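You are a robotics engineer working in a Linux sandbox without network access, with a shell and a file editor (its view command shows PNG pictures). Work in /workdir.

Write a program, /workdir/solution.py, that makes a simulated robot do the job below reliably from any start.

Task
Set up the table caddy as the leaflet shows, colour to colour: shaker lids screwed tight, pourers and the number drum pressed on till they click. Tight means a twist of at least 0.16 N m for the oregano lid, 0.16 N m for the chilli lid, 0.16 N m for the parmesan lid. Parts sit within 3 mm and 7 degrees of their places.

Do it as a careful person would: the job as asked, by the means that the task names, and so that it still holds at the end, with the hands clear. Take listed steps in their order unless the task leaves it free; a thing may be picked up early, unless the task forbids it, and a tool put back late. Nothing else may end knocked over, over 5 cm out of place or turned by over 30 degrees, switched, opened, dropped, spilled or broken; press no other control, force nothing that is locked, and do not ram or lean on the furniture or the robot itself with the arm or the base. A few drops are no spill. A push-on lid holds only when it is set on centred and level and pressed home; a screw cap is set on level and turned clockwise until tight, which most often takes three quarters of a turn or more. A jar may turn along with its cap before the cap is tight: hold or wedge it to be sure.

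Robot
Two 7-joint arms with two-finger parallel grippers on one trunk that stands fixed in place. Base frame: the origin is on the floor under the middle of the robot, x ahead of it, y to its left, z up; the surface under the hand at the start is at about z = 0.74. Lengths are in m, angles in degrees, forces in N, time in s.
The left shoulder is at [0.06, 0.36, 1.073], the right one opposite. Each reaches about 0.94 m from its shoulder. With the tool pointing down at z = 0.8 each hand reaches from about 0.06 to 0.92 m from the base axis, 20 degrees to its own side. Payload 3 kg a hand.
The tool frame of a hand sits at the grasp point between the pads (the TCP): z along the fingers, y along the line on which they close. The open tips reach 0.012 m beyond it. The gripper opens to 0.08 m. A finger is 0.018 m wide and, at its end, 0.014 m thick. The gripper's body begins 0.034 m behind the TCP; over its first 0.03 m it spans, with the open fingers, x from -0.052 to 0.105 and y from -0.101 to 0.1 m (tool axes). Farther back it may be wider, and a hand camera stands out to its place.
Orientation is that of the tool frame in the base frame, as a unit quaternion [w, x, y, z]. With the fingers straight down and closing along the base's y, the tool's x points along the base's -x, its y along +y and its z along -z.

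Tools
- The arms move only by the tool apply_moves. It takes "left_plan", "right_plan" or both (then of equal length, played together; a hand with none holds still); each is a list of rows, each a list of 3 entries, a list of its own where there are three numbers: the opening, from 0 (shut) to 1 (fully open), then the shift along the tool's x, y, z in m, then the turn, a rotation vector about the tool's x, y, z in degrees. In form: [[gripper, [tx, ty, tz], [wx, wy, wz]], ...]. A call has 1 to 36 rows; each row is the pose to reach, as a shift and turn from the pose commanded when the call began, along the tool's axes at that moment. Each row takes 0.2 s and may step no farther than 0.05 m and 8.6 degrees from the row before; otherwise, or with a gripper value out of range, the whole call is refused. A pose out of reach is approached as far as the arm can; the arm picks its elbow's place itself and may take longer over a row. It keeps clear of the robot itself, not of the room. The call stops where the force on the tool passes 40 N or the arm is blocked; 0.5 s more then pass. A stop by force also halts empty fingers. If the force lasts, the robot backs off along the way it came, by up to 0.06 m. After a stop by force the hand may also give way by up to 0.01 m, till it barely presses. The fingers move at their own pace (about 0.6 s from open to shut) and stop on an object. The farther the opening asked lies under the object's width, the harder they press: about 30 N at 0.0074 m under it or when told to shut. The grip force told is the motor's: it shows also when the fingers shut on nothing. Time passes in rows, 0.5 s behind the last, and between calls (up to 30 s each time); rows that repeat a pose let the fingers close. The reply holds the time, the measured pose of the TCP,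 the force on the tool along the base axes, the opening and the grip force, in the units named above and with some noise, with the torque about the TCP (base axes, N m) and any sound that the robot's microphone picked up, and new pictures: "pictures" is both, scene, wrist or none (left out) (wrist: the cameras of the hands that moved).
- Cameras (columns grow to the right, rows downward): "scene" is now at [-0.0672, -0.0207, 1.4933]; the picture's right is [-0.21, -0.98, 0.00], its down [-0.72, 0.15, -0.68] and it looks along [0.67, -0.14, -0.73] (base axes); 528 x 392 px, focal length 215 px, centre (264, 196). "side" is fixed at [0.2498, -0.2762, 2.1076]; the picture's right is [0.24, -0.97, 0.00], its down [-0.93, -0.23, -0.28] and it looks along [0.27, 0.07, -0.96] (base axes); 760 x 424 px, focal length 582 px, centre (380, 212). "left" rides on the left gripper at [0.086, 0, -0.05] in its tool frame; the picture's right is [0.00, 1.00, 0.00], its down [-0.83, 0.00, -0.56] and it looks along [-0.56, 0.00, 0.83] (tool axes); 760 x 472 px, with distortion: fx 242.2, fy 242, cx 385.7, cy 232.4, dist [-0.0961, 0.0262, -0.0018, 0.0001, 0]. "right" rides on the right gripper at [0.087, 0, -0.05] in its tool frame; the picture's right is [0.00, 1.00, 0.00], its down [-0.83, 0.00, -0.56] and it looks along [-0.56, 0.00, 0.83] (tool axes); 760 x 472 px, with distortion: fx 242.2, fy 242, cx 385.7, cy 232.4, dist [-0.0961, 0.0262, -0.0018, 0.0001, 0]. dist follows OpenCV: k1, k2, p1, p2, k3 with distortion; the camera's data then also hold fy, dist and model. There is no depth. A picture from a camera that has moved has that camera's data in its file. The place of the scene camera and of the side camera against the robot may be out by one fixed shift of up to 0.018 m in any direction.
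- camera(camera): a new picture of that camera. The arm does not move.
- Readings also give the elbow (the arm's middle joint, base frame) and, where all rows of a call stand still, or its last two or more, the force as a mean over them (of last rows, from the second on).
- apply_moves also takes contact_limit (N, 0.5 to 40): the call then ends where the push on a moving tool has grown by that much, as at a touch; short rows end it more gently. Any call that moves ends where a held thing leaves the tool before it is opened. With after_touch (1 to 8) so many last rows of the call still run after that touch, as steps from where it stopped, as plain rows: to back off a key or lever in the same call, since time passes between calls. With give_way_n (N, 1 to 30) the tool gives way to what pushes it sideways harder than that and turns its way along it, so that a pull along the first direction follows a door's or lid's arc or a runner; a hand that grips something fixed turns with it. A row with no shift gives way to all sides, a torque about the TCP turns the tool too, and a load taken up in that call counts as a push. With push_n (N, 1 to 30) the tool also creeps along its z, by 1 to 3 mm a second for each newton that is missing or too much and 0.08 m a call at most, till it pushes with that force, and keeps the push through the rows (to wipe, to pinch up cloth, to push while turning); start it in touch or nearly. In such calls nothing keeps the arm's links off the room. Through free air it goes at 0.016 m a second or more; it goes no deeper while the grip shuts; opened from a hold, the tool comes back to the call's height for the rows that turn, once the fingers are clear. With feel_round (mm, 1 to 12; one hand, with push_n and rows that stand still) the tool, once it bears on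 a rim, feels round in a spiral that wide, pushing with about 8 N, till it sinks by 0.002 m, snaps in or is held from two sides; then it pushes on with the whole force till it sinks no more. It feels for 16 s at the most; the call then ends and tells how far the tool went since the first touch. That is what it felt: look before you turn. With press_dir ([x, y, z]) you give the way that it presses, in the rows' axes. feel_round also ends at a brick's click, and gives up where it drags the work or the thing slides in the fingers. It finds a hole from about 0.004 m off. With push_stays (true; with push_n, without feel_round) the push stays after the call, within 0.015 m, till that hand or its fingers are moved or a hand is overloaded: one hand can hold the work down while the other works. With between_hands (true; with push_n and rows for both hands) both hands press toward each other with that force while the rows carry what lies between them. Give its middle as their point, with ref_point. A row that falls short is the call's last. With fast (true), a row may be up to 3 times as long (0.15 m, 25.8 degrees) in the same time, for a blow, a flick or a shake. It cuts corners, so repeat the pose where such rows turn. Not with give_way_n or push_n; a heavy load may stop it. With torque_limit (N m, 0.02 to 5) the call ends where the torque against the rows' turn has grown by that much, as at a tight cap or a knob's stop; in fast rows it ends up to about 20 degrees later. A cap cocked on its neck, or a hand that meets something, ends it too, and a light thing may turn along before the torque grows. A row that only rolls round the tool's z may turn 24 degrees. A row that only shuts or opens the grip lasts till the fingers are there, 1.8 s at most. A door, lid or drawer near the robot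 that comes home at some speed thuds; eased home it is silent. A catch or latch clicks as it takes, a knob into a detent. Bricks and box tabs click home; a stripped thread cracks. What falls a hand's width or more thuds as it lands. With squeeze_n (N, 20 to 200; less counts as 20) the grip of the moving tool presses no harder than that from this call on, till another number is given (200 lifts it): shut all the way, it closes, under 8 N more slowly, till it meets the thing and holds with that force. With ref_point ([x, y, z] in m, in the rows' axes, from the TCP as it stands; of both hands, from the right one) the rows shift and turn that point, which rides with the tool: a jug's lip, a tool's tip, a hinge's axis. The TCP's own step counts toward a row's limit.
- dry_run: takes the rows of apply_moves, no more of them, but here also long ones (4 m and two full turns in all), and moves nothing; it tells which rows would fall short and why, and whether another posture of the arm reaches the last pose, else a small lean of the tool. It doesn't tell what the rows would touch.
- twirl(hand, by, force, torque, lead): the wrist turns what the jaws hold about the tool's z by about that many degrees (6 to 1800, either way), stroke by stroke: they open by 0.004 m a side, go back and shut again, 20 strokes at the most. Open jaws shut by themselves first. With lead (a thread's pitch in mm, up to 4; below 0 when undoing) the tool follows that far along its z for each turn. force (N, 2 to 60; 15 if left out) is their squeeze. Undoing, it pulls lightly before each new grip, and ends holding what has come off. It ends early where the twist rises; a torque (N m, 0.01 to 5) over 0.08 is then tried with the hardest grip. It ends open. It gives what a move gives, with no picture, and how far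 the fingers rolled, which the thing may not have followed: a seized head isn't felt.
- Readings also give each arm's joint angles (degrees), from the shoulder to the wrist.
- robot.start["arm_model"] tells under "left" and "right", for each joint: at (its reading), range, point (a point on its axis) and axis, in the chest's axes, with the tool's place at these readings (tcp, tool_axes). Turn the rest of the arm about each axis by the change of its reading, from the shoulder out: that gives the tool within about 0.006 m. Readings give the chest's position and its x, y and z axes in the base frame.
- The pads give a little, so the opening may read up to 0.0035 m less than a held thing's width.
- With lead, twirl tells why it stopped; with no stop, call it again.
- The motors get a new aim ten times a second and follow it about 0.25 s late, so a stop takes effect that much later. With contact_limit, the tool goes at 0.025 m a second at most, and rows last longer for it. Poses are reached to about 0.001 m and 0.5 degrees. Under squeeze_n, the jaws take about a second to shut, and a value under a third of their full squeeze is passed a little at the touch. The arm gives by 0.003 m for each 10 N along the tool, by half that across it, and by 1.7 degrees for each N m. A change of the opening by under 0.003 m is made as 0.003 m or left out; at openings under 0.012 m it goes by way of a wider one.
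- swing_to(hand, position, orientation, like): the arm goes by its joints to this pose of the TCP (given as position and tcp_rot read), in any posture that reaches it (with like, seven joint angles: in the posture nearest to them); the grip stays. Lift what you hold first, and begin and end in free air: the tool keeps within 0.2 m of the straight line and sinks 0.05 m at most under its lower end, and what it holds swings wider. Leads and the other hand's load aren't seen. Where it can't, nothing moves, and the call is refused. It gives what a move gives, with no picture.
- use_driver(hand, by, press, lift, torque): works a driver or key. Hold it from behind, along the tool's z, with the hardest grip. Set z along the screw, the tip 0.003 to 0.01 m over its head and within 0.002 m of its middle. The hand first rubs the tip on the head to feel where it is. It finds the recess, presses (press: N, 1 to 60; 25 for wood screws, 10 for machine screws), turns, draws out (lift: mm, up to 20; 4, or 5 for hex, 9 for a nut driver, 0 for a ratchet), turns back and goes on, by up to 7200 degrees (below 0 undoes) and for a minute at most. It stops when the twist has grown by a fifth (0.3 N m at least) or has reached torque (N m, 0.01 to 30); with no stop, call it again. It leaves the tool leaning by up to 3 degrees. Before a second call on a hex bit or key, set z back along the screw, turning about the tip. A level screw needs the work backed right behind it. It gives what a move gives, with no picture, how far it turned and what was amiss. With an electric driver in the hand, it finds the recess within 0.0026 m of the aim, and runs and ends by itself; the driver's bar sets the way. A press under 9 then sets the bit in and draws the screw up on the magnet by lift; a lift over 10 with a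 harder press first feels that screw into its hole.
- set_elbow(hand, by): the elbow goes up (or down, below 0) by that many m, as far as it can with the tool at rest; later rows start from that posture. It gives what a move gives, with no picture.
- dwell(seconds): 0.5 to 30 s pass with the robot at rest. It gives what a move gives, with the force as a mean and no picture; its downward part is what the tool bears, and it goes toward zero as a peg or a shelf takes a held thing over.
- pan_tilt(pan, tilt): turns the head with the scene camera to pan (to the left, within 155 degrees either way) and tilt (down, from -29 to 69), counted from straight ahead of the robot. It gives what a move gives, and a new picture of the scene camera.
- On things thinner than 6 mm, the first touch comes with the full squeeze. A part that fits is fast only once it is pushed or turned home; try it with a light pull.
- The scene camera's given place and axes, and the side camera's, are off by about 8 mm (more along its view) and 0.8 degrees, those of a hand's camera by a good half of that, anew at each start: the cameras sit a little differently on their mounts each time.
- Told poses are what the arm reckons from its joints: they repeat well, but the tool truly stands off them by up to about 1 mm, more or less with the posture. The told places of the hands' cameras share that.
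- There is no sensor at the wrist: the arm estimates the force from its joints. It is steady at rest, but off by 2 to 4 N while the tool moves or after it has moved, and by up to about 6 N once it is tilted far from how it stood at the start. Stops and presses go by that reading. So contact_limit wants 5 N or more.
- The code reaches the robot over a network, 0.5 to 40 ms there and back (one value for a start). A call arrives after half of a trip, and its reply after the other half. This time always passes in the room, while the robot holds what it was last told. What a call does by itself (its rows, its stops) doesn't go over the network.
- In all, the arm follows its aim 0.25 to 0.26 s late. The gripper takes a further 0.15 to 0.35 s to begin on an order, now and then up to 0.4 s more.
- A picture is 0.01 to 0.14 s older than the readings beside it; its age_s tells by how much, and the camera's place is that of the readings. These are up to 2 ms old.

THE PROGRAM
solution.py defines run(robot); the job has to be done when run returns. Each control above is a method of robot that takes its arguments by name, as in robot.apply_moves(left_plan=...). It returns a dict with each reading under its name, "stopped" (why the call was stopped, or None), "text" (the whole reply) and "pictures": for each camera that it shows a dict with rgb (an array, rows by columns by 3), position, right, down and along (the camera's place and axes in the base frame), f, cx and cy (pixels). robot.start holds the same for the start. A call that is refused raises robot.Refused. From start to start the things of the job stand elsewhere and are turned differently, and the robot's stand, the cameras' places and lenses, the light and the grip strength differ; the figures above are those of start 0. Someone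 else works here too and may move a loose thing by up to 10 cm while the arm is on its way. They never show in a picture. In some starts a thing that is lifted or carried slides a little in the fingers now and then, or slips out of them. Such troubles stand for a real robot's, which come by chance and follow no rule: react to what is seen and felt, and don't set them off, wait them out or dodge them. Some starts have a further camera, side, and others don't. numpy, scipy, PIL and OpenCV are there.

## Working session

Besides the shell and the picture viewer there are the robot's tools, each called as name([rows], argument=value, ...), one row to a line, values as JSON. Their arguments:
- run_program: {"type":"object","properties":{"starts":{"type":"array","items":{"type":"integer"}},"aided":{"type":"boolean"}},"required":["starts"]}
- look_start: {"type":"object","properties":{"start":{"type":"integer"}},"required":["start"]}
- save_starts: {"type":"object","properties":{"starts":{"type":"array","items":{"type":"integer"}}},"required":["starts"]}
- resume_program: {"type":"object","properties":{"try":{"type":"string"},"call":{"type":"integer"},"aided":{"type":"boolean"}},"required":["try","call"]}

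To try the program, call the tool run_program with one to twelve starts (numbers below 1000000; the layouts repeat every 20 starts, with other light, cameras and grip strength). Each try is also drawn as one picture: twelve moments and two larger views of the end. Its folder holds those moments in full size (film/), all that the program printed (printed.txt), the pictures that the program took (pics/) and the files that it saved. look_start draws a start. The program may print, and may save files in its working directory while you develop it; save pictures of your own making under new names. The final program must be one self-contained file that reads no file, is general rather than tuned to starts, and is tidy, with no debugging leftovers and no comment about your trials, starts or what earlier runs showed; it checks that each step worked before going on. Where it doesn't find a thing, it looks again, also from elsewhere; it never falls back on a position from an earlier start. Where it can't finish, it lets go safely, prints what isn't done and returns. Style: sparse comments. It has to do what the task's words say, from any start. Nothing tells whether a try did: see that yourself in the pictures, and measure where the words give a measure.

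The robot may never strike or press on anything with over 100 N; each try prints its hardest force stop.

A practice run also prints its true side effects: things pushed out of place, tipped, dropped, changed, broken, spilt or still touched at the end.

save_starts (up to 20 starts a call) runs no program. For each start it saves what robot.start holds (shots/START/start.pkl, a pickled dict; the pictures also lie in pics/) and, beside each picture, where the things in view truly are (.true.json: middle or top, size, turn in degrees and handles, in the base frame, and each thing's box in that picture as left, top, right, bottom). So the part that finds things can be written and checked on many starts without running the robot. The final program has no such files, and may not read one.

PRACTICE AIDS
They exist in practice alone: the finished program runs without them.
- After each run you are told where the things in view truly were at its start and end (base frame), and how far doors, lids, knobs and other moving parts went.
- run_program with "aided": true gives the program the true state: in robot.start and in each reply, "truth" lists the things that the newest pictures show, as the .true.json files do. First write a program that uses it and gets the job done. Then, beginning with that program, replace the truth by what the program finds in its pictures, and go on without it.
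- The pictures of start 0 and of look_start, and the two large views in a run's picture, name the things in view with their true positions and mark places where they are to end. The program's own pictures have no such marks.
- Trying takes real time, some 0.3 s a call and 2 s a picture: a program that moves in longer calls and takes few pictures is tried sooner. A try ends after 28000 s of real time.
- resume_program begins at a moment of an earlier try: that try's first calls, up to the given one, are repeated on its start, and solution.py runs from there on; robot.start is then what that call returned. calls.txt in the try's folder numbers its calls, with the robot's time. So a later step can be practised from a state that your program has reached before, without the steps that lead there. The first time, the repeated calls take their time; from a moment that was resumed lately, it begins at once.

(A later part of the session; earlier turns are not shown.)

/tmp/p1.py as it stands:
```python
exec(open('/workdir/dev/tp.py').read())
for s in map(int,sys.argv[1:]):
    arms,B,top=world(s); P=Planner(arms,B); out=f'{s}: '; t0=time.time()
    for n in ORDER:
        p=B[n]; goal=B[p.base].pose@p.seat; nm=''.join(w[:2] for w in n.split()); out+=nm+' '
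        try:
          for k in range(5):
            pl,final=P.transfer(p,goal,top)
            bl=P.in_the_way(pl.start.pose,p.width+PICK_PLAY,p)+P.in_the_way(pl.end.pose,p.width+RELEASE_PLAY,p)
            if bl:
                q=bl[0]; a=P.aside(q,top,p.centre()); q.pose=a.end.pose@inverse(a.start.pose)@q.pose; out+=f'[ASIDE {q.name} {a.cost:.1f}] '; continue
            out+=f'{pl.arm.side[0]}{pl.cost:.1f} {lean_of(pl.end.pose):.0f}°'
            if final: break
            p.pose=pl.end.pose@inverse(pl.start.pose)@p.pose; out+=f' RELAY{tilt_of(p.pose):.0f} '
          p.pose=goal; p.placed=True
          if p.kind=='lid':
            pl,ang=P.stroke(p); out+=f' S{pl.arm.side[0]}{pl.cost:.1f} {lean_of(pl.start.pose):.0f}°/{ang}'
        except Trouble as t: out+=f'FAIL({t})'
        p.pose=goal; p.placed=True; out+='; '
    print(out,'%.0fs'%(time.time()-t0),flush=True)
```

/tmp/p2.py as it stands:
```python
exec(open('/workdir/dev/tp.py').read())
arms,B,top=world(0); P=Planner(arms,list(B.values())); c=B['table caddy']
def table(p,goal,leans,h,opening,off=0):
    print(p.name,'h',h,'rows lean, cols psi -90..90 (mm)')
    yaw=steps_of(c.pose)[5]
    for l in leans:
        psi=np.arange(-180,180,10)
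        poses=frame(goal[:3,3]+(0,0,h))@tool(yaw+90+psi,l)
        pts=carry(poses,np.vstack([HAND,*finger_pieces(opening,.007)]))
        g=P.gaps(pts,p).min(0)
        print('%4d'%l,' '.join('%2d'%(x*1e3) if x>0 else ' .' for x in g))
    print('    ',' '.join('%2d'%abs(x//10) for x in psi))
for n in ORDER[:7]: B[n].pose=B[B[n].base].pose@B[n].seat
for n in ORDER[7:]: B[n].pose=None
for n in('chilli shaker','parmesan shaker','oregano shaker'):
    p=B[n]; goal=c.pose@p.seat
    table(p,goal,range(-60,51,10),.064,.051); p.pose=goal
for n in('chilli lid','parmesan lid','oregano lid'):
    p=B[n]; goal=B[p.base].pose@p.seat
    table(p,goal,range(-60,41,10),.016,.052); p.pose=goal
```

```bash
cd /workdir && wc -l src/*.py && cat src/p1.py
```

```text
  369 src/p1.py
  296 src/p2.py
  477 src/p3.py
  619 src/p4.py
 1761 total
"""Sets up the table caddy in the leaflet's order, guided by the wrist cameras."""
from collections import namedtuple
from itertools import cycle, product

import cv2
import numpy as np
from scipy.ndimage import gaussian_filter, gaussian_filter1d, maximum_filter
from scipy.spatial.transform import Rotation

cv2.setNumThreads(1)
RANDOM = np.random.default_rng(0)

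TABLE = 0.74
DECK, WELL_FLOOR = 0.026, 0.008
RIM, RIM_WIDTH = (0, 0.0782, 0.025), 0.0116
WELLS = {
    "oil cruet": (-0.098, 0.048, 0, 0, 0.02465),
    "vinegar cruet": (0.098, 0.048, 0, 0, 0.02465),
    "napkin bundle": (0, 0.056, 0.05144, 0.01644, 0),
    "number post": (0, 0.006, 0.0103, 0.0103, 0),
    "oregano shaker": (-0.098, -0.048, 0, 0, 0.02267),
    "chilli shaker": (-0.033, -0.048, 0, 0, 0.02267),
    "parmesan shaker": (0.033, -0.048, 0, 0, 0.02267),
    "toothpick dispenser": (0.098, -0.048, 0, 0, 0.01668),
}
LIQUIDS, SPICES = ("oil", "vinegar"), ("oregano", "chilli", "parmesan")
SIDE_LEANS = (45, 55, 65, 75, 90, 110, -65, -75, -90, -110, -130)
ORDER = ["oil cruet", "vinegar cruet", "oil pourer", "vinegar pourer", "napkin bundle", "number post", "number drum",
         "chilli shaker", "parmesan shaker", "oregano shaker", "chilli lid", "parmesan lid", "oregano lid",
         "toothpick dispenser"]
COLOURS = {"oil": "yellow", "vinegar": "purple", "oregano": "green", "chilli": "red", "parmesan": "blue"}
FILLINGS = {"oregano": "olive", "chilli": "rust", "parmesan": "cream"}


# ---------------------------------------------------------------- geometry

def frame(position=(0, 0, 0), rotation=(0, 0, 0)):
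    """Poses (4 x 4) from positions and rotation vectors in degrees."""
    position, rotation = np.broadcast_arrays(np.asarray(position, float), np.asarray(rotation, float))
    pose = np.zeros(position.shape[:-1] + (4, 4))
    turns = Rotation.from_rotvec(rotation.reshape(-1, 3).copy(), degrees=True)
    pose[..., :3, :3] = turns.as_matrix().reshape(position.shape + (3,))
    pose[..., :3, 3] = position
    pose[..., 3, 3] = 1
    return pose


def up(height):
    return frame(np.multiply.outer(height, (0, 0, 1)))


def spin(degrees):
    return frame(rotation=np.multiply.outer(degrees, (0, 0, 1)))


def pitch(degrees):
    return frame(rotation=np.multiply.outer(degrees, (0, 1, 0)))


def tool(heading, lean):
    """Fingers down, then tipped forward by lean (the camera sinks) and turned to heading."""
    return spin(heading) @ pitch(180 - np.asarray(lean))


inverse = np.linalg.inv


def carry(pose, points):
    return points @ np.swapaxes(pose[..., :3, :3], -1, -2) + pose[..., None, :3, 3]


def steps_of(pose):
    """The shift and the rotation vector in degrees of one pose."""
    return np.r_[pose[:3, 3], Rotation.from_matrix(pose[:3, :3]).as_rotvec(degrees=True)]


def unit(vectors):
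    return vectors / (np.linalg.norm(vectors, axis=-1, keepdims=True) + 1e-12)


def tilt_of(pose):
    return np.degrees(np.arccos(np.clip(pose[..., 2, 2], -1, 1)))


def ramp(value, low, high):
    return np.clip((value - low) / (high - low), 0, 1)


def contour(a, b, r, spacing):
    """Points and outward normals round a circle of radius r or a rectangle of half sides a, b."""
    if r:
        angles = np.linspace(0, 2 * np.pi, max(8, round(2 * np.pi * r / spacing)), endpoint=False)
        normals = np.stack([np.cos(angles), np.sin(angles), 0 * angles], 1)
        return r * normals, normals
    points, normals = [], []
    for normal, offset, half in (((1, 0), a, b), ((0, 1), b, a), ((-1, 0), a, b), ((0, -1), b, a)):
        count = max(2, round(2 * half / spacing))
        for along in (np.arange(count) + 0.5 - count / 2) * 2 * half / count:
            points.append((normal[0] * offset - normal[1] * along, normal[1] * offset + normal[0] * along, 0))
            normals.append((*normal, 0))
    return np.array(points), np.array(normals, float)


def box_points(low, high, spacing):
    axes = [np.linspace(a, b, 2 + int((b - a) / spacing)) for a, b in zip(low, high)]
    grid = np.stack(np.meshgrid(*axes), -1).reshape(-1, 3)
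    return grid[(np.isclose(grid, low) | np.isclose(grid, high)).any(1)]


class Solid(namedtuple("Solid", "low high r a b side ends", defaults=(0, 0, 0, None, None))):
    """A cylinder (r) or a box (half sides a, b) on a body's z axis, with the tints of its faces."""

    def gap(self, points, overhang=False):
        """Distances from the solid; with overhang, the room under it counts as taken."""
        x, y = abs(points[..., 0]) - self.a, abs(points[..., 1]) - self.b
        flat = np.hypot(np.maximum(x, 0), np.maximum(y, 0)) + np.minimum(np.maximum(x, y), 0) - self.r
        tall = np.maximum(self.low - overhang - points[..., 2], points[..., 2] - self.high)
        return np.hypot(np.maximum(flat, 0), np.maximum(tall, 0)) + np.minimum(np.maximum(flat, tall), 0)

    def corners(self):
        if self.r:
            rim = contour(0, 0, self.r, self.r / 2)[0]
        else:
            rim = np.array([(x, y, 0) for x in (-self.a, self.a) for y in (-self.b, self.b)])
        return np.vstack([rim + (0, 0, self.low), rim + (0, 0, self.high)])

    def skin(self):
        rim = contour(self.a, self.b, self.r, 0.013)[0]
        heights = np.linspace(self.low, self.high, 2 + int((self.high - self.low) / 0.013))
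        return np.vstack([rim + (0, 0, z) for z in heights])

    def marks(self, spacing):
        """Sample points of the tinted faces as (tint, points, normals)."""
        rim, normals = contour(self.a, self.b, self.r, spacing)
        if self.side:
            count = max(2, round((self.high - self.low) / spacing))
            for z in self.low + (np.arange(count) + 0.5) * (self.high - self.low) / count:
                yield self.side, rim + (0, 0, z), normals
        if self.ends:
            face = np.vstack([0.85 * rim, 0.45 * rim[::2]])
            for z, way in ((self.low, -1), (self.high, 1)):
                yield self.ends, face + (0, 0, z), np.tile((0, 0, way), (len(face), 1))

    def outline(self, eye):
        """Borders of the tinted region as seen from eye, as (points, tangents, outward directions)."""
        rim, normals = contour(self.a, self.b, self.r, 0.002)
        tangents = np.cross((0, 0, 1), normals)
        facing = (unit(eye - rim - (0, 0, self.high)) * normals).sum(1)
        for z, way in ((self.low, -1), (self.high, 1)):
            if self.ends and (eye[2] - z) * way > 0:
                shown = facing < 0
                yield rim[shown] + (0, 0, z), tangents[shown], normals[shown]
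            elif self.side:
                shown = facing > 0.05
                yield rim[shown] + (0, 0, z), tangents[shown], np.tile((0, 0, way), (shown.sum(), 1))
        if not self.side:
            return
        if self.r:
            half = np.arccos(min(1, self.r / np.hypot(*eye[:2])))
            angles = np.arctan2(eye[1], eye[0]) + np.array([-half, half] if half else [])
            flanks = [(self.r * n, n) for n in np.stack([np.cos(angles), np.sin(angles), 0 * angles], 1)]
        else:
            flanks = []
            for x, y in ((1, 1), (1, -1), (-1, 1), (-1, -1)):
                sees_x, sees_y = eye[0] * x > self.a, eye[1] * y > self.b
                if sees_x != sees_y:
                    flanks.append((np.array([x * self.a, y * self.b, 0]), (0, y, 0) if sees_x else (x, 0, 0)))
        heights = np.arange(self.low + 0.001, self.high, 0.002)[:, None] * (0, 0, 1)
        for foot, normal in flanks:
            yield foot + heights, np.tile((0, 0, 1), (len(heights), 1)), np.tile(normal, (len(heights), 1))


class Body:
    """A thing on the table. Its frame sits in the middle of its base, with z along its axis.

    turns: how many turns about that axis look alike (0: all). tilts: the tilts of the axis that it can rest at.
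    """

    def __init__(self, name, solids, turns=0, tilts=(0,)):
        self.name, self.kind = name, name.split()[-1]
        self.solids, self.turns, self.tilts = solids, turns, tilts
        self.pose, self.placed, self.base = None, False, None
        self.corners = np.vstack([solid.corners() for solid in solids])
        self.height = self.corners[:, 2].max()
        self.radius = np.hypot(*self.corners[:, :2].T).max()
        self.key = max(solids, key=lambda solid: (solid.side not in (None, "filled", "white"), solid.side == "white"))
        self.heart = np.array([[0, 0, (self.key.low + self.key.high) / 2]])

    @property
    def loose(self):
        return self.base is not None and not self.placed

    def stance(self, tilt):
        """The pose at rest on the table, centred on the origin, with the axis tilted toward x."""
        rest = pitch(tilt) @ spin(90 * (tilt > 0 and self.key.a > self.key.b)) @ frame(-self.heart[0])
        return up(TABLE - carry(rest, self.corners)[:, 2].min()) @ rest

    def tipped(self, tilt):
        """The pose that it would rest in at another tilt, on the same spot."""
        heading = np.degrees(np.arctan2(self.pose[1, 2], self.pose[0, 2]))
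        return frame(carry(self.pose, self.heart)[0] * (1, 1, 0), (0, 0, heading)) @ self.stance(tilt)

    def centre(self):
        return carry(self.pose, up(self.height / 2)[:3, 3])[0]

    def gap(self, points):
        local = carry(inverse(self.pose).astype(points.dtype), points)
        return np.min([solid.gap(local, bool(self.pose[2, 2] > 0.9)) for solid in self.solids], 0)

    def marks(self):
        spacing = max(0.007, self.radius / 8, self.height / 12)
        return [mark for solid in self.solids for mark in solid.marks(spacing)]

    def surround(self, pose):
        """Marks of the bare table just round the body."""
        corners = carry(pose, self.corners)
        angles = np.radians(np.arange(0, 360, 15))
        ways = np.stack([np.cos(angles), np.sin(angles)], 1)
        ring = cv2.convexHull((corners[:, None, :2] + 0.007 * ways).reshape(-1, 2).astype(np.float32))[:, 0]
        ring = np.vstack([ring, ring[:1]])
        run = np.r_[0, np.linalg.norm(np.diff(ring, axis=0), axis=1).cumsum()]
        stops = np.linspace(0, run[-1], 32, endpoint=False)
        points = np.stack([np.interp(stops, run, ring[:, 0]), np.interp(stops, run, ring[:, 1]), 0 * stops + TABLE], 1)
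        outward = unit(np.cross(np.roll(points, -1, 0) - np.roll(points, 1, 0), (0, 0, 1)))
        normals = unit(outward * min(0.04, corners[:, 2].max() - TABLE) + (0, 0, 0.007))
        return "table", carry(inverse(pose), points), normals @ pose[:3, :3]

    def outline(self, eye):
        for solid in self.solids:
            if solid.side == self.key.side or solid.ends:
                for piece in solid.outline(eye):
                    yield (solid.side or solid.ends, *piece)


class Caddy(Body):
    def __init__(self, parts):
        super().__init__("table caddy", [Solid(0, DECK, a=0.135, b=0.084, side="wood")], turns=1)
        self.parts = parts

    @property
    def empty(self):
        return [name for name in WELLS if not self.parts[name].placed]

    def marks(self):
        grid = np.stack(np.meshgrid(np.linspace(-0.129, 0.129, 13), np.linspace(-0.079, 0.079, 9), [DECK]), -1)
        grid = grid.reshape(-1, 3)
        marks = []
        for name, (x, y, a, b, r) in WELLS.items():
            grid = grid[Solid(0, 1, r, a, b).gap(grid - (x, y, 0)) > 0.002]
            colour = COLOURS.get(name.split()[0])
            if colour and len(self.empty) == len(WELLS):
                marks.append((colour, contour(0, 0, 0.009, 1)[0] + (x, y, WELL_FLOOR)))
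        return [(tint, points, np.tile((0, 0, 1), (len(points), 1))) for tint, points in [("wood", grid)] + marks]

    def outline(self, eye):
        rim, normals = contour(self.key.a, self.key.b, 0, 0.004)
        far = ((eye - rim) * normals).sum(1) < 0
        yield "wood", rim[far] + (0, 0, DECK), np.cross((0, 0, 1), normals[far]), normals[far]
        for name in self.empty:
            x, y, a, b, r = WELLS[name]
            rim, normals = contour(a, b, r, 0.003)
            yield "light", rim + (x, y, DECK), np.cross((0, 0, 1), normals), -normals


class Leaflet(Body):
    """The tent card, with its printed face toward -y."""

    def __init__(self):
        slabs = [Solid(z, z + 0.0265, a=0.21, b=0.0965 * (1 - z / 0.265), side="white")
                 for z in np.arange(10) * 0.0265]
        super().__init__("leaflet", slabs, turns=1)

    def marks(self):
        x, part = np.meshgrid(np.linspace(-0.203, 0.203, 15), (0.02, 0.1, 0.25, 0.45, 0.7, 0.97))
        points = np.stack([x, -0.0965 * (1 - part), 0.265 * part], -1).reshape(-1, 3)
        return [("white", points, np.tile((0, -0.94, 0.34), (len(points), 1)))]


def finger_pieces(opening, spacing):
    """Points on the convex pieces of both fingers."""
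    pieces = []
    for low, high in ((-0.008, 0.012), (-0.021, -0.008), (-0.034, -0.021)):
        x, part, z = box_points((-0.009, 0, low), (0.009, 0.016, high), spacing).T
        inner, outer = (np.interp(z, (-0.021, -0.008, 0.012), ys) for ys in ((0.005, 0, 0), (0.026, 0.017, 0.014)))
        y = opening / 2 + inner + (outer - inner) * part / 0.016
        pieces += [np.stack([x, y, z], 1), np.stack([x, -y, z], 1)]
    return pieces


def tip_depth(lean):
    """How far the fingertips of a leaning hand reach below the TCP."""
    return 0.012 * np.cos(np.radians(lean)) + 0.009 * abs(np.sin(np.radians(lean)))


PALM = [box_points(low, high, spacing) for low, high, spacing in (
    ((-0.019, -0.102, -0.05), (0.019, 0.1, -0.034), 0.01), ((-0.024, -0.103, -0.105), (0.024, 0.1, -0.05), 0.013))]
HAND = np.vstack(PALM + [
    box_points((-0.052, -0.017, -0.085), (-0.028, 0.017, -0.048), 0.01),
    carry(frame((0.087, 0, -0.05), (0, -34, 0)), box_points((-0.0125,) * 3, (0.0125,) * 3, 0.009)),
    np.linspace((0.02, 0, -0.08), (0.08, 0, -0.052), 10),
    box_points((-0.045, -0.045, -0.16), (0.045, 0.085, -0.115), 0.02)])


class Part(Body):
    """A body that goes onto a base: seat is its place there, and entry how far it sinks to get there."""

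    def __init__(self, name, solids, width, base=None, seat=0, entry=DECK - WELL_FLOOR, **traits):
        super().__init__(name, solids, **traits)
        self.width, self.base, self.entry = width, base or "table caddy", entry
        self.relayed = self.tight = self.faint = False
        self.seat = up(seat) if base else frame((*WELLS[name][:2], WELL_FLOOR))
        self.skin = np.vstack([solid.skin() for solid in solids])
        self.grips, self.grip_costs = np.zeros((0, 4, 4)), np.zeros(0)

    def allow(self, heights, leans, offsets=(0,), best=10, cost=0):
        """Adds the ways to hold it that keep the palm and the camera off it and the fingertips off the table."""
        for height, lean, offset in product(heights, leans, offsets):
            if abs(lean) < 45:
                height = max(height, tip_depth(lean) + 0.002)
            else:
                offset -= np.sign(lean) * max(0, tip_depth(90 - abs(lean)) + 0.002 - self.width / 2)
            grip = frame((offset, 0, height)) @ tool(0, lean)
            if min(solid.gap(carry(grip, HAND)).min() for solid in self.solids) > 0.003:
                self.grips = np.concatenate([self.grips, grip[None]])
                self.grip_costs = np.r_[self.grip_costs, cost + abs(lean - best) / 30 + 10 * abs(offset)]
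        return self

    def allow_fallen(self, *heights):
        """Adds grips from the side, for when it has fallen over."""
        return self.allow(heights, SIDE_LEANS, best=60, cost=8)


def make_parts():
    """The parts in the order in which they are looked for, the most distinct ones first."""
    parts = [Part("napkin bundle", [
        Solid(0, 0.036, a=0.05, b=0.015, side="white"), Solid(0.036, 0.06, a=0.05, b=0.015, side="blue"),
        Solid(0.06, 0.085, a=0.05, b=0.015, side="white", ends="white")], 0.03, turns=2)
        .allow([0.075], range(-40, 21, 10), np.arange(-4, 5) * 0.008, best=0)]
    for fill in SPICES:
        colour = COLOURS[fill]
        parts.append(Part(fill + " lid", [Solid(0, 0.016, 0.0225, side=colour, ends=colour)], 0.045,
                          fill + " shaker", 0.069, 0.007).allow([0], (-40, -30, -20, -10, 0, 10, 18, 25)))
    for fill in LIQUIDS:
        parts.append(Part(fill + " cruet", [
            Solid(0.005, 0.0365, 0.024, side="filled"), Solid(0.0365, 0.064, 0.0243, side=COLOURS[fill]),
            Solid(0.064, 0.085, 0.024, side="filled"), Solid(0, 0.095, 0.024),
            Solid(0.095, 0.108, 0.019), Solid(0.108, 0.13, 0.011)], 0.022)
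            .allow([0.123], range(-20, 31, 10), best=15).allow_fallen(0.123))
    for fill in SPICES:
        parts.append(Part(fill + " shaker", [
            Solid(0.005, 0.031, 0.022, side="filled"), Solid(0.031, 0.047, 0.0223, side=COLOURS[fill]),
            Solid(0.047, 0.058, 0.022, side="filled"), Solid(0.057, 0.057, 0.0194, ends=FILLINGS[fill]),
            Solid(0, 0.064, 0.022), Solid(0.064, 0.076, 0.019)], 0.044)
            .allow((0.062, 0.068), range(-40, 41, 10)).allow_fallen(0.04, 0.054))
    for fill in LIQUIDS:
        parts.append(Part(fill + " pourer", [
            Solid(0, 0.019, 0.015, side=COLOURS[fill], ends=COLOURS[fill]),
            Solid(0.024, 0.052, 0.001, side="filled"), Solid(0.019, 0.052, 0.0023)], 0.03,
            fill + " cruet", 0.117, 0.013, tilts=(90, 111)).allow([0.011], SIDE_LEANS, best=45))
    parts.append(Part("number post", [
        Solid(0, 0.13, a=0.01, b=0.01, side="wood", ends="wood"), Solid(0.13, 0.142, 0.004, side="yellow")], 0.02,
        turns=4, tilts=(90,)).allow([0.118], range(-20, 31, 10))
        .allow((0.015, 0.04, 0.065, 0.085, 0.1, 0.118), SIDE_LEANS, best=45))
    parts.append(Part("number drum", [Solid(0, 0.04, 0.021, side="white", ends="white")], 0.042,
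                      "number post", 0.13, 0.012).allow([0.026], range(-30, 31, 10)).allow_fallen(0.026))
    parts.append(Part("toothpick dispenser", [
        Solid(0, 0.05, 0.016, side="white"), Solid(0.05, 0.064, 0.013, side="filled"), Solid(0.05, 0.072, 0.016)], 0.032)
        .allow([0.054], range(-40, 41, 10)).allow_fallen(0.036, 0.054))
    return {part.name: part for part in parts}
```

```bash
cd /workdir && cat src/p2.py
```

```text
# ---------------------------------------------------------------- vision

GRID, EDGE_WEIGHT = 0.005, 0.15
TABLE_COLOUR = np.array([0.87, 1, 1.11])
HUES = {"red": (2, 12, 0.3), "wood": (28, 11, 0.25), "yellow": (50, 9, 0.35),
        "green": (135, 35, 0.18), "blue": (219, 14, 0.33), "purple": (292, 28, 0.25),
        "olive": (80, 22, 0.04), "rust": (11, 11, 0.12), "cream": (51, 11, 0.06)}
TINTS = [*HUES, "white", "table", "filled", "light"]


def classify(rgb, balance):
    """How well each colour fits each tint, from 0 to 1."""
    even = (rgb * balance + 4).astype(np.float32)
    hue, colourful, _ = np.moveaxis(cv2.cvtColor(even.reshape(1, -1, 3), cv2.COLOR_RGB2HSV).reshape(even.shape), -1, 0)
    fit = {name: ramp(abs((hue - middle + 180) % 360 - 180), width * 1.3, width * 0.7) * ramp(colourful, least, least + 0.15)
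           for name, (middle, width, least) in HUES.items()}
    cool = np.log(even[..., 2] / even[..., 0])
    level = ramp(abs(np.log(even[..., 1] ** 2 / even[..., 0] / even[..., 2]) - 0.03), 0.2, 0.1)
    burnt = ramp(rgb.max(-1), 244, 252) * ramp(colourful, 0.35, 0.25)
    table = ramp(cool, 0.09, 0.19) * ramp(cool, 0.5, 0.4) * level
    white = ramp(cool, 0.19, 0.09) * ramp(cool, -0.4, -0.25) * level
    fit["table"] = np.maximum(table, 0.6 * burnt)
    fit["white"] = white * (1 - burnt) + np.minimum(white + 0.1, 0.5) * burnt
    fit["filled"] = (1 - table) * (1 - 0.5 * burnt)
    fit["light"] = np.log(even[..., 0]) / np.log(300)
    return np.stack([fit[name] for name in TINTS])


class Camera:
    """A wrist camera: its lens, its mount on the hand and its colour cast."""

    def __init__(self, picture, hand):
        self.focal = np.array([picture["f"], picture.get("fy", picture["f"])], np.float32)
        self.middle = np.array([picture["cx"], picture["cy"]], np.float32)
        self.bend = np.array(picture.get("dist", np.zeros(5)), np.float32)
        self.mount = inverse(hand) @ self.told(picture)
        self.told_mount = self.mount.copy()
        self.balance = self.palette = None

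    @staticmethod
    def told(picture):
        axes = Rotation.from_matrix(np.array([picture["right"], picture["down"], picture["along"]]).T)
        return frame(picture["position"], axes.as_rotvec(degrees=True))

    def pixels(self, local):
        depth = np.maximum(local[..., 2], 0.1 * abs(local[..., :2]).max(-1) + 1e-6)
        x, y = local[..., 0] / depth, local[..., 1] / depth
        k1, k2, p1, p2, k3 = self.bend
        r = np.minimum(x * x + y * y, 6)
        gain = 1 + r * (k1 + r * (k2 + r * k3))
        bent = [x * gain + 2 * p1 * x * y + p2 * (r + 2 * x * x), y * gain + p1 * (r + 2 * y * y) + 2 * p2 * x * y]
        return np.stack(bent, -1) * self.focal + self.middle

    def balance_on_table(self, views):
        grid = np.stack(np.meshgrid(np.arange(0.45, 0.8, 0.005), np.arange(-0.45, 0.4, 0.005), [TABLE]), -1)
        colours = []
        for view in views:
            row, column, inside = view.lookup(grid.reshape(-1, 3))
            colours.append(view.rgb[row[inside], column[inside]])
        colours = np.vstack(colours).astype(float)
        colours = colours[(colours.max(1) < 245) & (colours[:, 1] > 60) & (colours[:, 2] > 0.9 * colours[:, 0])]
        self.balance = TABLE_COLOUR / np.median(colours / colours[:, 1:2], 0)
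        cube = np.stack(np.meshgrid(*[np.arange(64) * 4 + 1.5] * 3, indexing="ij"), -1).reshape(-1, 3)
        self.palette = (255 * classify(cube, self.balance)).astype(np.uint8)


class View:
    """One wrist picture, with the pose and the opening of the hand that took it."""

    def __init__(self, camera, picture, position, opening):
        self.camera, self.opening, self.rgb = camera, opening, np.ascontiguousarray(picture["rgb"])
        self.hand = camera.told(picture) @ inverse(camera.told_mount)
        self.hand[:3, 3] = position
        coarse = (cv2.GaussianBlur(self.rgb, (3, 3), 0.7) >> 2).astype(np.int32)
        self.shades = coarse[..., 0] << 12 | coarse[..., 1] << 6 | coarse[..., 2]
        self.clear = np.ones(self.shades.shape, np.uint8)
        self.hide([])

    @property
    def pose(self):
        return self.hand @ self.camera.mount

    def project(self, points):
        return self.camera.pixels(carry(inverse(self.pose).astype(points.dtype), points))

    def lookup(self, points):
        """Row and column of each point, and whether it is in plain sight."""
        pixels = np.rint(self.project(points)).astype(np.int32)
        row, column = (np.clip(pixels[..., 1 - k], 0, self.shades.shape[k] - 1) for k in (0, 1))
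        return row, column, (row == pixels[..., 1]) & (column == pixels[..., 0]) & (self.clear[row, column] > 0)

    def tint(self, points, tints):
        row, column, seen = self.lookup(points)
        return self.camera.palette[tints, self.shades[row, column]] / np.float32(255), seen

    def hide(self, bodies):
        """Masks out the hand and the given bodies."""
        self.clear[:] = 0
        self.clear[4:-4, 4:-4] = 1
        front = PALM[0][PALM[0][:, 2] > -0.035]
        fingers = finger_pieces(self.opening, 0.01)
        pieces = fingers + [np.vstack([part, part * (1, 1, 2)]) for part in (front[abs(front[:, 1] - y) < 0.03] for y in np.arange(-0.08, 0.09, 0.04))]
        outlines = [self.project(carry(self.hand, piece)) for piece in pieces]
        for body in bodies:
            local = carry(inverse(self.pose) @ body.pose, body.corners)
            if local[:, 2].max() > 0.02:
                outlines.append(self.camera.pixels(local[local[:, 2] > 0]))
        for outline in outlines:
            hull = cv2.convexHull(np.rint(outline).astype(np.int32))
            cv2.fillConvexPoly(self.clear, hull, 0)
            cv2.polylines(self.clear, [hull], True, 0, 5)


class Matcher:
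    """Rates poses of a body by how well the pictures show its tints there."""

    def __init__(self, body, views, rest=None):
        marks = body.marks() + ([body.surround(rest)] if rest is not None else [])
        self.body, self.views = body, views
        self.tints = np.concatenate([[TINTS.index(tint)] * len(points) for tint, points, _ in marks])
        self.points, self.normals = (np.vstack([mark[k] for mark in marks]).astype(np.float32) for k in (1, 2))
        groups = (self.tints[:, None] == np.unique(self.tints)).astype(np.float32)
        self.groups = groups / groups.sum(0)

    def rate(self, poses):
        """Scores from 0 to 1."""
        poses = poses.astype(np.float32)
        points = carry(poses, self.points)
        normals = self.normals @ np.swapaxes(poses[:, :3, :3], 1, 2)
        agree = shown = 0
        for view in self.views:
            ray = view.pose[:3, 3].astype(np.float32) - points
            distance = np.sqrt((ray * ray).sum(-1))
            value, seen = view.tint(points, self.tints)
            weight = seen * np.maximum((ray * normals).sum(-1) / distance - 0.1, 0) * np.minimum(0.3 / distance, 1.5) ** 2
            agree, shown = agree + (weight * value) @ self.groups, shown + weight @ self.groups
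        fits = (agree + 0.4 * 0.015) / (shown + 0.015)
        return np.exp(np.log(fits + 0.01).mean(1))

    def search(self, pose, shifts, turn, heading=0, rounds=4, count=200):
        """Cross-entropy search over shifts along and across a heading, and over turns about the vertical."""
        pivot = frame(carry(pose, self.body.heart)[0], (0, 0, heading))
        middle, spread = np.zeros(6), np.array([*shifts, 0, 0, 0, turn])
        for _ in range(rounds):
            tries = np.vstack([middle, middle + spread * RANDOM.standard_normal((count, 6))])
            poses = pivot @ frame(tries[:, :3], tries[:, 3:]) @ inverse(pivot) @ pose
            scores = self.rate(poses)
            best = np.argsort(-scores)[:count // 12]
            middle, spread = tries[best[0]], 0.2 * spread + 0.7 * tries[best].std(0)
        return poses[best[0]]

    def settle(self, pose):
        """Fits a resting pose to the edges. The score then counts both tints and edges."""
        turning = 4 if self.body.turns or tilt_of(pose) > 45 else 0
        pivot = frame(carry(pose, self.body.heart)[0])
        fit = align(self.body, pose, self.views, (0.004, 0.004, 0, 0, 0, turning), pivot, reaches=(6, 3))
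        return np.sqrt(self.rate(fit.pose[None])[0] * (fit.close + 2) / (fit.traced + 10)), fit.pose


def plane(height, centre=(0.58, -0.05), reach=(0.4, 0.75)):
    xs, ys = (np.arange(c - r, c + r, GRID) for c, r in zip(centre, reach))
    return np.stack(np.meshgrid(xs, ys, [height], indexing="ij"), -1)[:, :, 0].astype(np.float32)


def evidence(views, grid, tint):
    """How strongly the views agree on the tint at each point of the grid."""
    agree = shown = 0
    for view in views:
        value, seen = view.tint(grid, TINTS.index(tint))
        weight = seen / ((grid - view.pose[:3, 3]) ** 2).sum(-1)
        agree, shown = agree + weight * value, shown + weight
    return agree / (shown + 2)


def table_top(views):
    """The outline of the table top."""
    grid = plane(TABLE)
    bare = (gaussian_filter(evidence(views, grid, "table"), 2) > 0.5).astype(np.uint8)
    _, labels, stats, _ = cv2.connectedComponentsWithStats(bare)
    return cv2.convexHull(grid[labels == 1 + stats[1:, cv2.CC_STAT_AREA].argmax()][:, :2].copy())


def inside(outline, spot):
    return cv2.pointPolygonTest(outline, (float(spot[0]), float(spot[1])), True)


def find(body, views, others, tilt, table, **area):
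    """The score of the best pose of the body at rest on the table, and that pose."""
    for view in views:
        view.hide(others)
    rest, lying = body.stance(tilt), tilt % 180 > 0
    grid = plane(carry(rest, body.heart)[0, 2], **area)
    on_top = np.zeros(grid.shape[:2], np.uint8)
    cv2.fillConvexPoly(on_top, np.rint((table[:, 0, ::-1] - grid[0, 0, 1::-1]) / GRID).astype(np.int32), 1)
    strength = gaussian_filter(on_top * evidence(views, grid, body.key.side), max(2, body.radius / 0.01))
    peaks = np.argwhere((strength == maximum_filter(strength, 7)) & (strength > 0.05))
    spots = [grid[i, j] * (1, 1, 0) for i, j in sorted(peaks, key=lambda peak: -strength[tuple(peak)])]
    spots = [spot for spot in spots if all(other.gap(spot + (0, 0, TABLE + 0.008))[0] > 0.005 for other in others)]
    headings = np.arange(0, 180 if body.turns == 2 else 360, 10) if lying or body.turns else np.zeros(1)
    spread = np.array([body.height / 4, 0.005, 0] if lying else [max(0.012, body.radius / 4)] * 2 + [0])
    found = 0, None
    for spot in spots[:8]:
        near = sorted(views, key=lambda view: np.linalg.norm(view.pose[:3, 3] - spot - (0, 0, TABLE))
                      + 0.2 * (not view.lookup(spot[None] + (0, 0, TABLE + 0.03))[2][0]))[:6]
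        matcher = Matcher(body, near, rest)
        shifts = spread * RANDOM.standard_normal((len(headings), 400 // len(headings) + 20, 3))
        poses = frame(spot) @ spin(headings)[:, None] @ frame(shifts) @ rest
        scores = matcher.rate(poses.reshape(-1, 4, 4)).reshape(poses.shape[:2])
        best = scores.max(1)
        tops = np.flatnonzero(best == maximum_filter(best, 9, mode="wrap"))
        for k in sorted(tops, key=lambda k: -best[k])[:3]:
            if best[k] > max(0.25, 0.6 * found[0]):
                start, turn = poses[k, scores[k].argmax()], 5 * (len(headings) > 1)
                score, pose = matcher.settle(matcher.search(start, 0.7 * spread[:2], turn, headings[k], count=120))
                if score > found[0] and inside(table, pose[:2, 3]) > 0:
                    found = score, pose
    return found


def trace(body, pose, view, reach):
    """Finds the body's outline within reach pixels: model points, edge pixels and edge normals."""
    pieces = list(body.outline(carry(inverse(pose), view.pose[:3, 3])[0]))
    tints = np.concatenate([np.full(len(piece[1]), TINTS.index(piece[0])) for piece in pieces])
    points, tangents, outward = (np.vstack([piece[k] for piece in pieces]) for k in (1, 2, 3))
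    pixels, ahead, beyond = (view.project(carry(pose, points + 1e-4 * way)) for way in (0, tangents, outward))
    along = unit(ahead - pixels)
    across = along[:, ::-1] * (1, -1)
    across *= np.sign(((beyond - pixels) * across).sum(1))[:, None]
    seen = view.lookup(carry(pose, points))[2]
    if not seen.any():
        return points[seen], pixels[seen], across[seen], 0
    tints, points, pixels, along, across = (item[seen] for item in (tints, points, pixels, along, across))

    offsets = np.arange(-reach - 4, reach + 4.1, 0.5)
    line = pixels[:, None] + offsets[:, None] * across[:, None]
    colours = sum(cv2.remap(view.rgb, (line + k * along[:, None]).astype(np.float32), None, cv2.INTER_LINEAR,
                            borderMode=cv2.BORDER_REPLICATE).astype(np.float32) for k in (-1, 0, 1)) / 3
    index = np.arange(len(points))
    fall = -gaussian_filter1d(classify(colours, view.camera.balance)[tints, index], 2, axis=1, order=1)
    fall /= np.where(tints == TINTS.index("light"), 0.002, 0.05)[:, None]
    rough = (np.minimum(fall, 3 + fall / 10) * (1 - 0.4 * (offsets / (reach + 4)) ** 2))[:, 8:-8].argmax(1) + 8

    # The colour change itself places the edge more exactly than the tint does.
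    change = colours[index, rough + 5] - colours[index, rough - 5]
    slope = gaussian_filter1d((colours * unit(change)[:, None]).sum(2), 1.6, axis=1, order=1)
    window = rough[:, None] + np.arange(-4, 5)
    peak = window[index, slope[index[:, None], window].argmax(1)]
    left, top, right = (slope[index, peak + k] for k in (-1, 0, 1))
    offset = offsets[peak] + 0.25 * (left - right) / np.minimum(left - 2 * top + right, -1e-6)
    good = (fall[index, rough] > 1) & (top >= np.maximum(left, right)) & (top > 1) & (abs(offset) < reach)
    return points[good], (pixels + offset[:, None] * across)[good], across[good], len(points)


Fit = namedtuple("Fit", "pose traced close share")


def align(body, pose, views, sigma, pivot=None, reaches=(6, 3, 2), mount=None):
    """Fits a pose to the edges in the views. sigma: how far it may be off, along and about pivot's axes.

    With mount, the same six figures for the cameras' places on the hands, which are then corrected too.
    """
    pivot = frame(pose[:3, 3]) if pivot is None else pivot
    mounts = {view.camera: view.camera.mount for view in views if mount}
    sigma = np.array([sigma] + [mount] * len(mounts), float)
    free = np.flatnonzero(sigma)

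    def placed(state):
        steps = np.zeros(sigma.shape)
        steps.flat[free] = state * sigma.flat[free]
        change, *slips = frame(steps[:, :3], steps[:, 3:])
        for (camera, first), slip in zip(mounts.items(), slips):
            camera.mount = first @ slip
        return pivot @ change @ inverse(pivot) @ pose

    def misses(state):
        now = placed(state)
        return np.concatenate([((view.project(carry(now, points)) - pixels) * across).sum(1)
                               for view, (points, pixels, across, _) in zip(views, edges)])

    state = np.zeros(len(free))
    for reach in reaches:
        now = placed(state)
        edges = [trace(body, now, view, reach) for view in views]
        miss = misses(state)
        slopes = np.stack([(misses(state + 1e-3 * way) - miss) / 1e-3 for way in np.eye(len(free))], 1)
        step = np.zeros(len(free))
        for scale in np.geomspace(reach, max(0.4, reach / 6), 6):
            weight = EDGE_WEIGHT / (1 + ((miss + slopes @ step) / scale) ** 2) ** 2
            normal = slopes.T @ (weight[:, None] * slopes) + np.eye(len(free))
            step = -np.linalg.solve(normal, slopes.T @ (weight * miss) + state)
        state = state + step
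    close = int((abs(misses(state)) < 1).sum())
    traced = sum(edge[3] for edge in edges)
    return Fit(placed(state), traced, close, close / max(1, traced))
```

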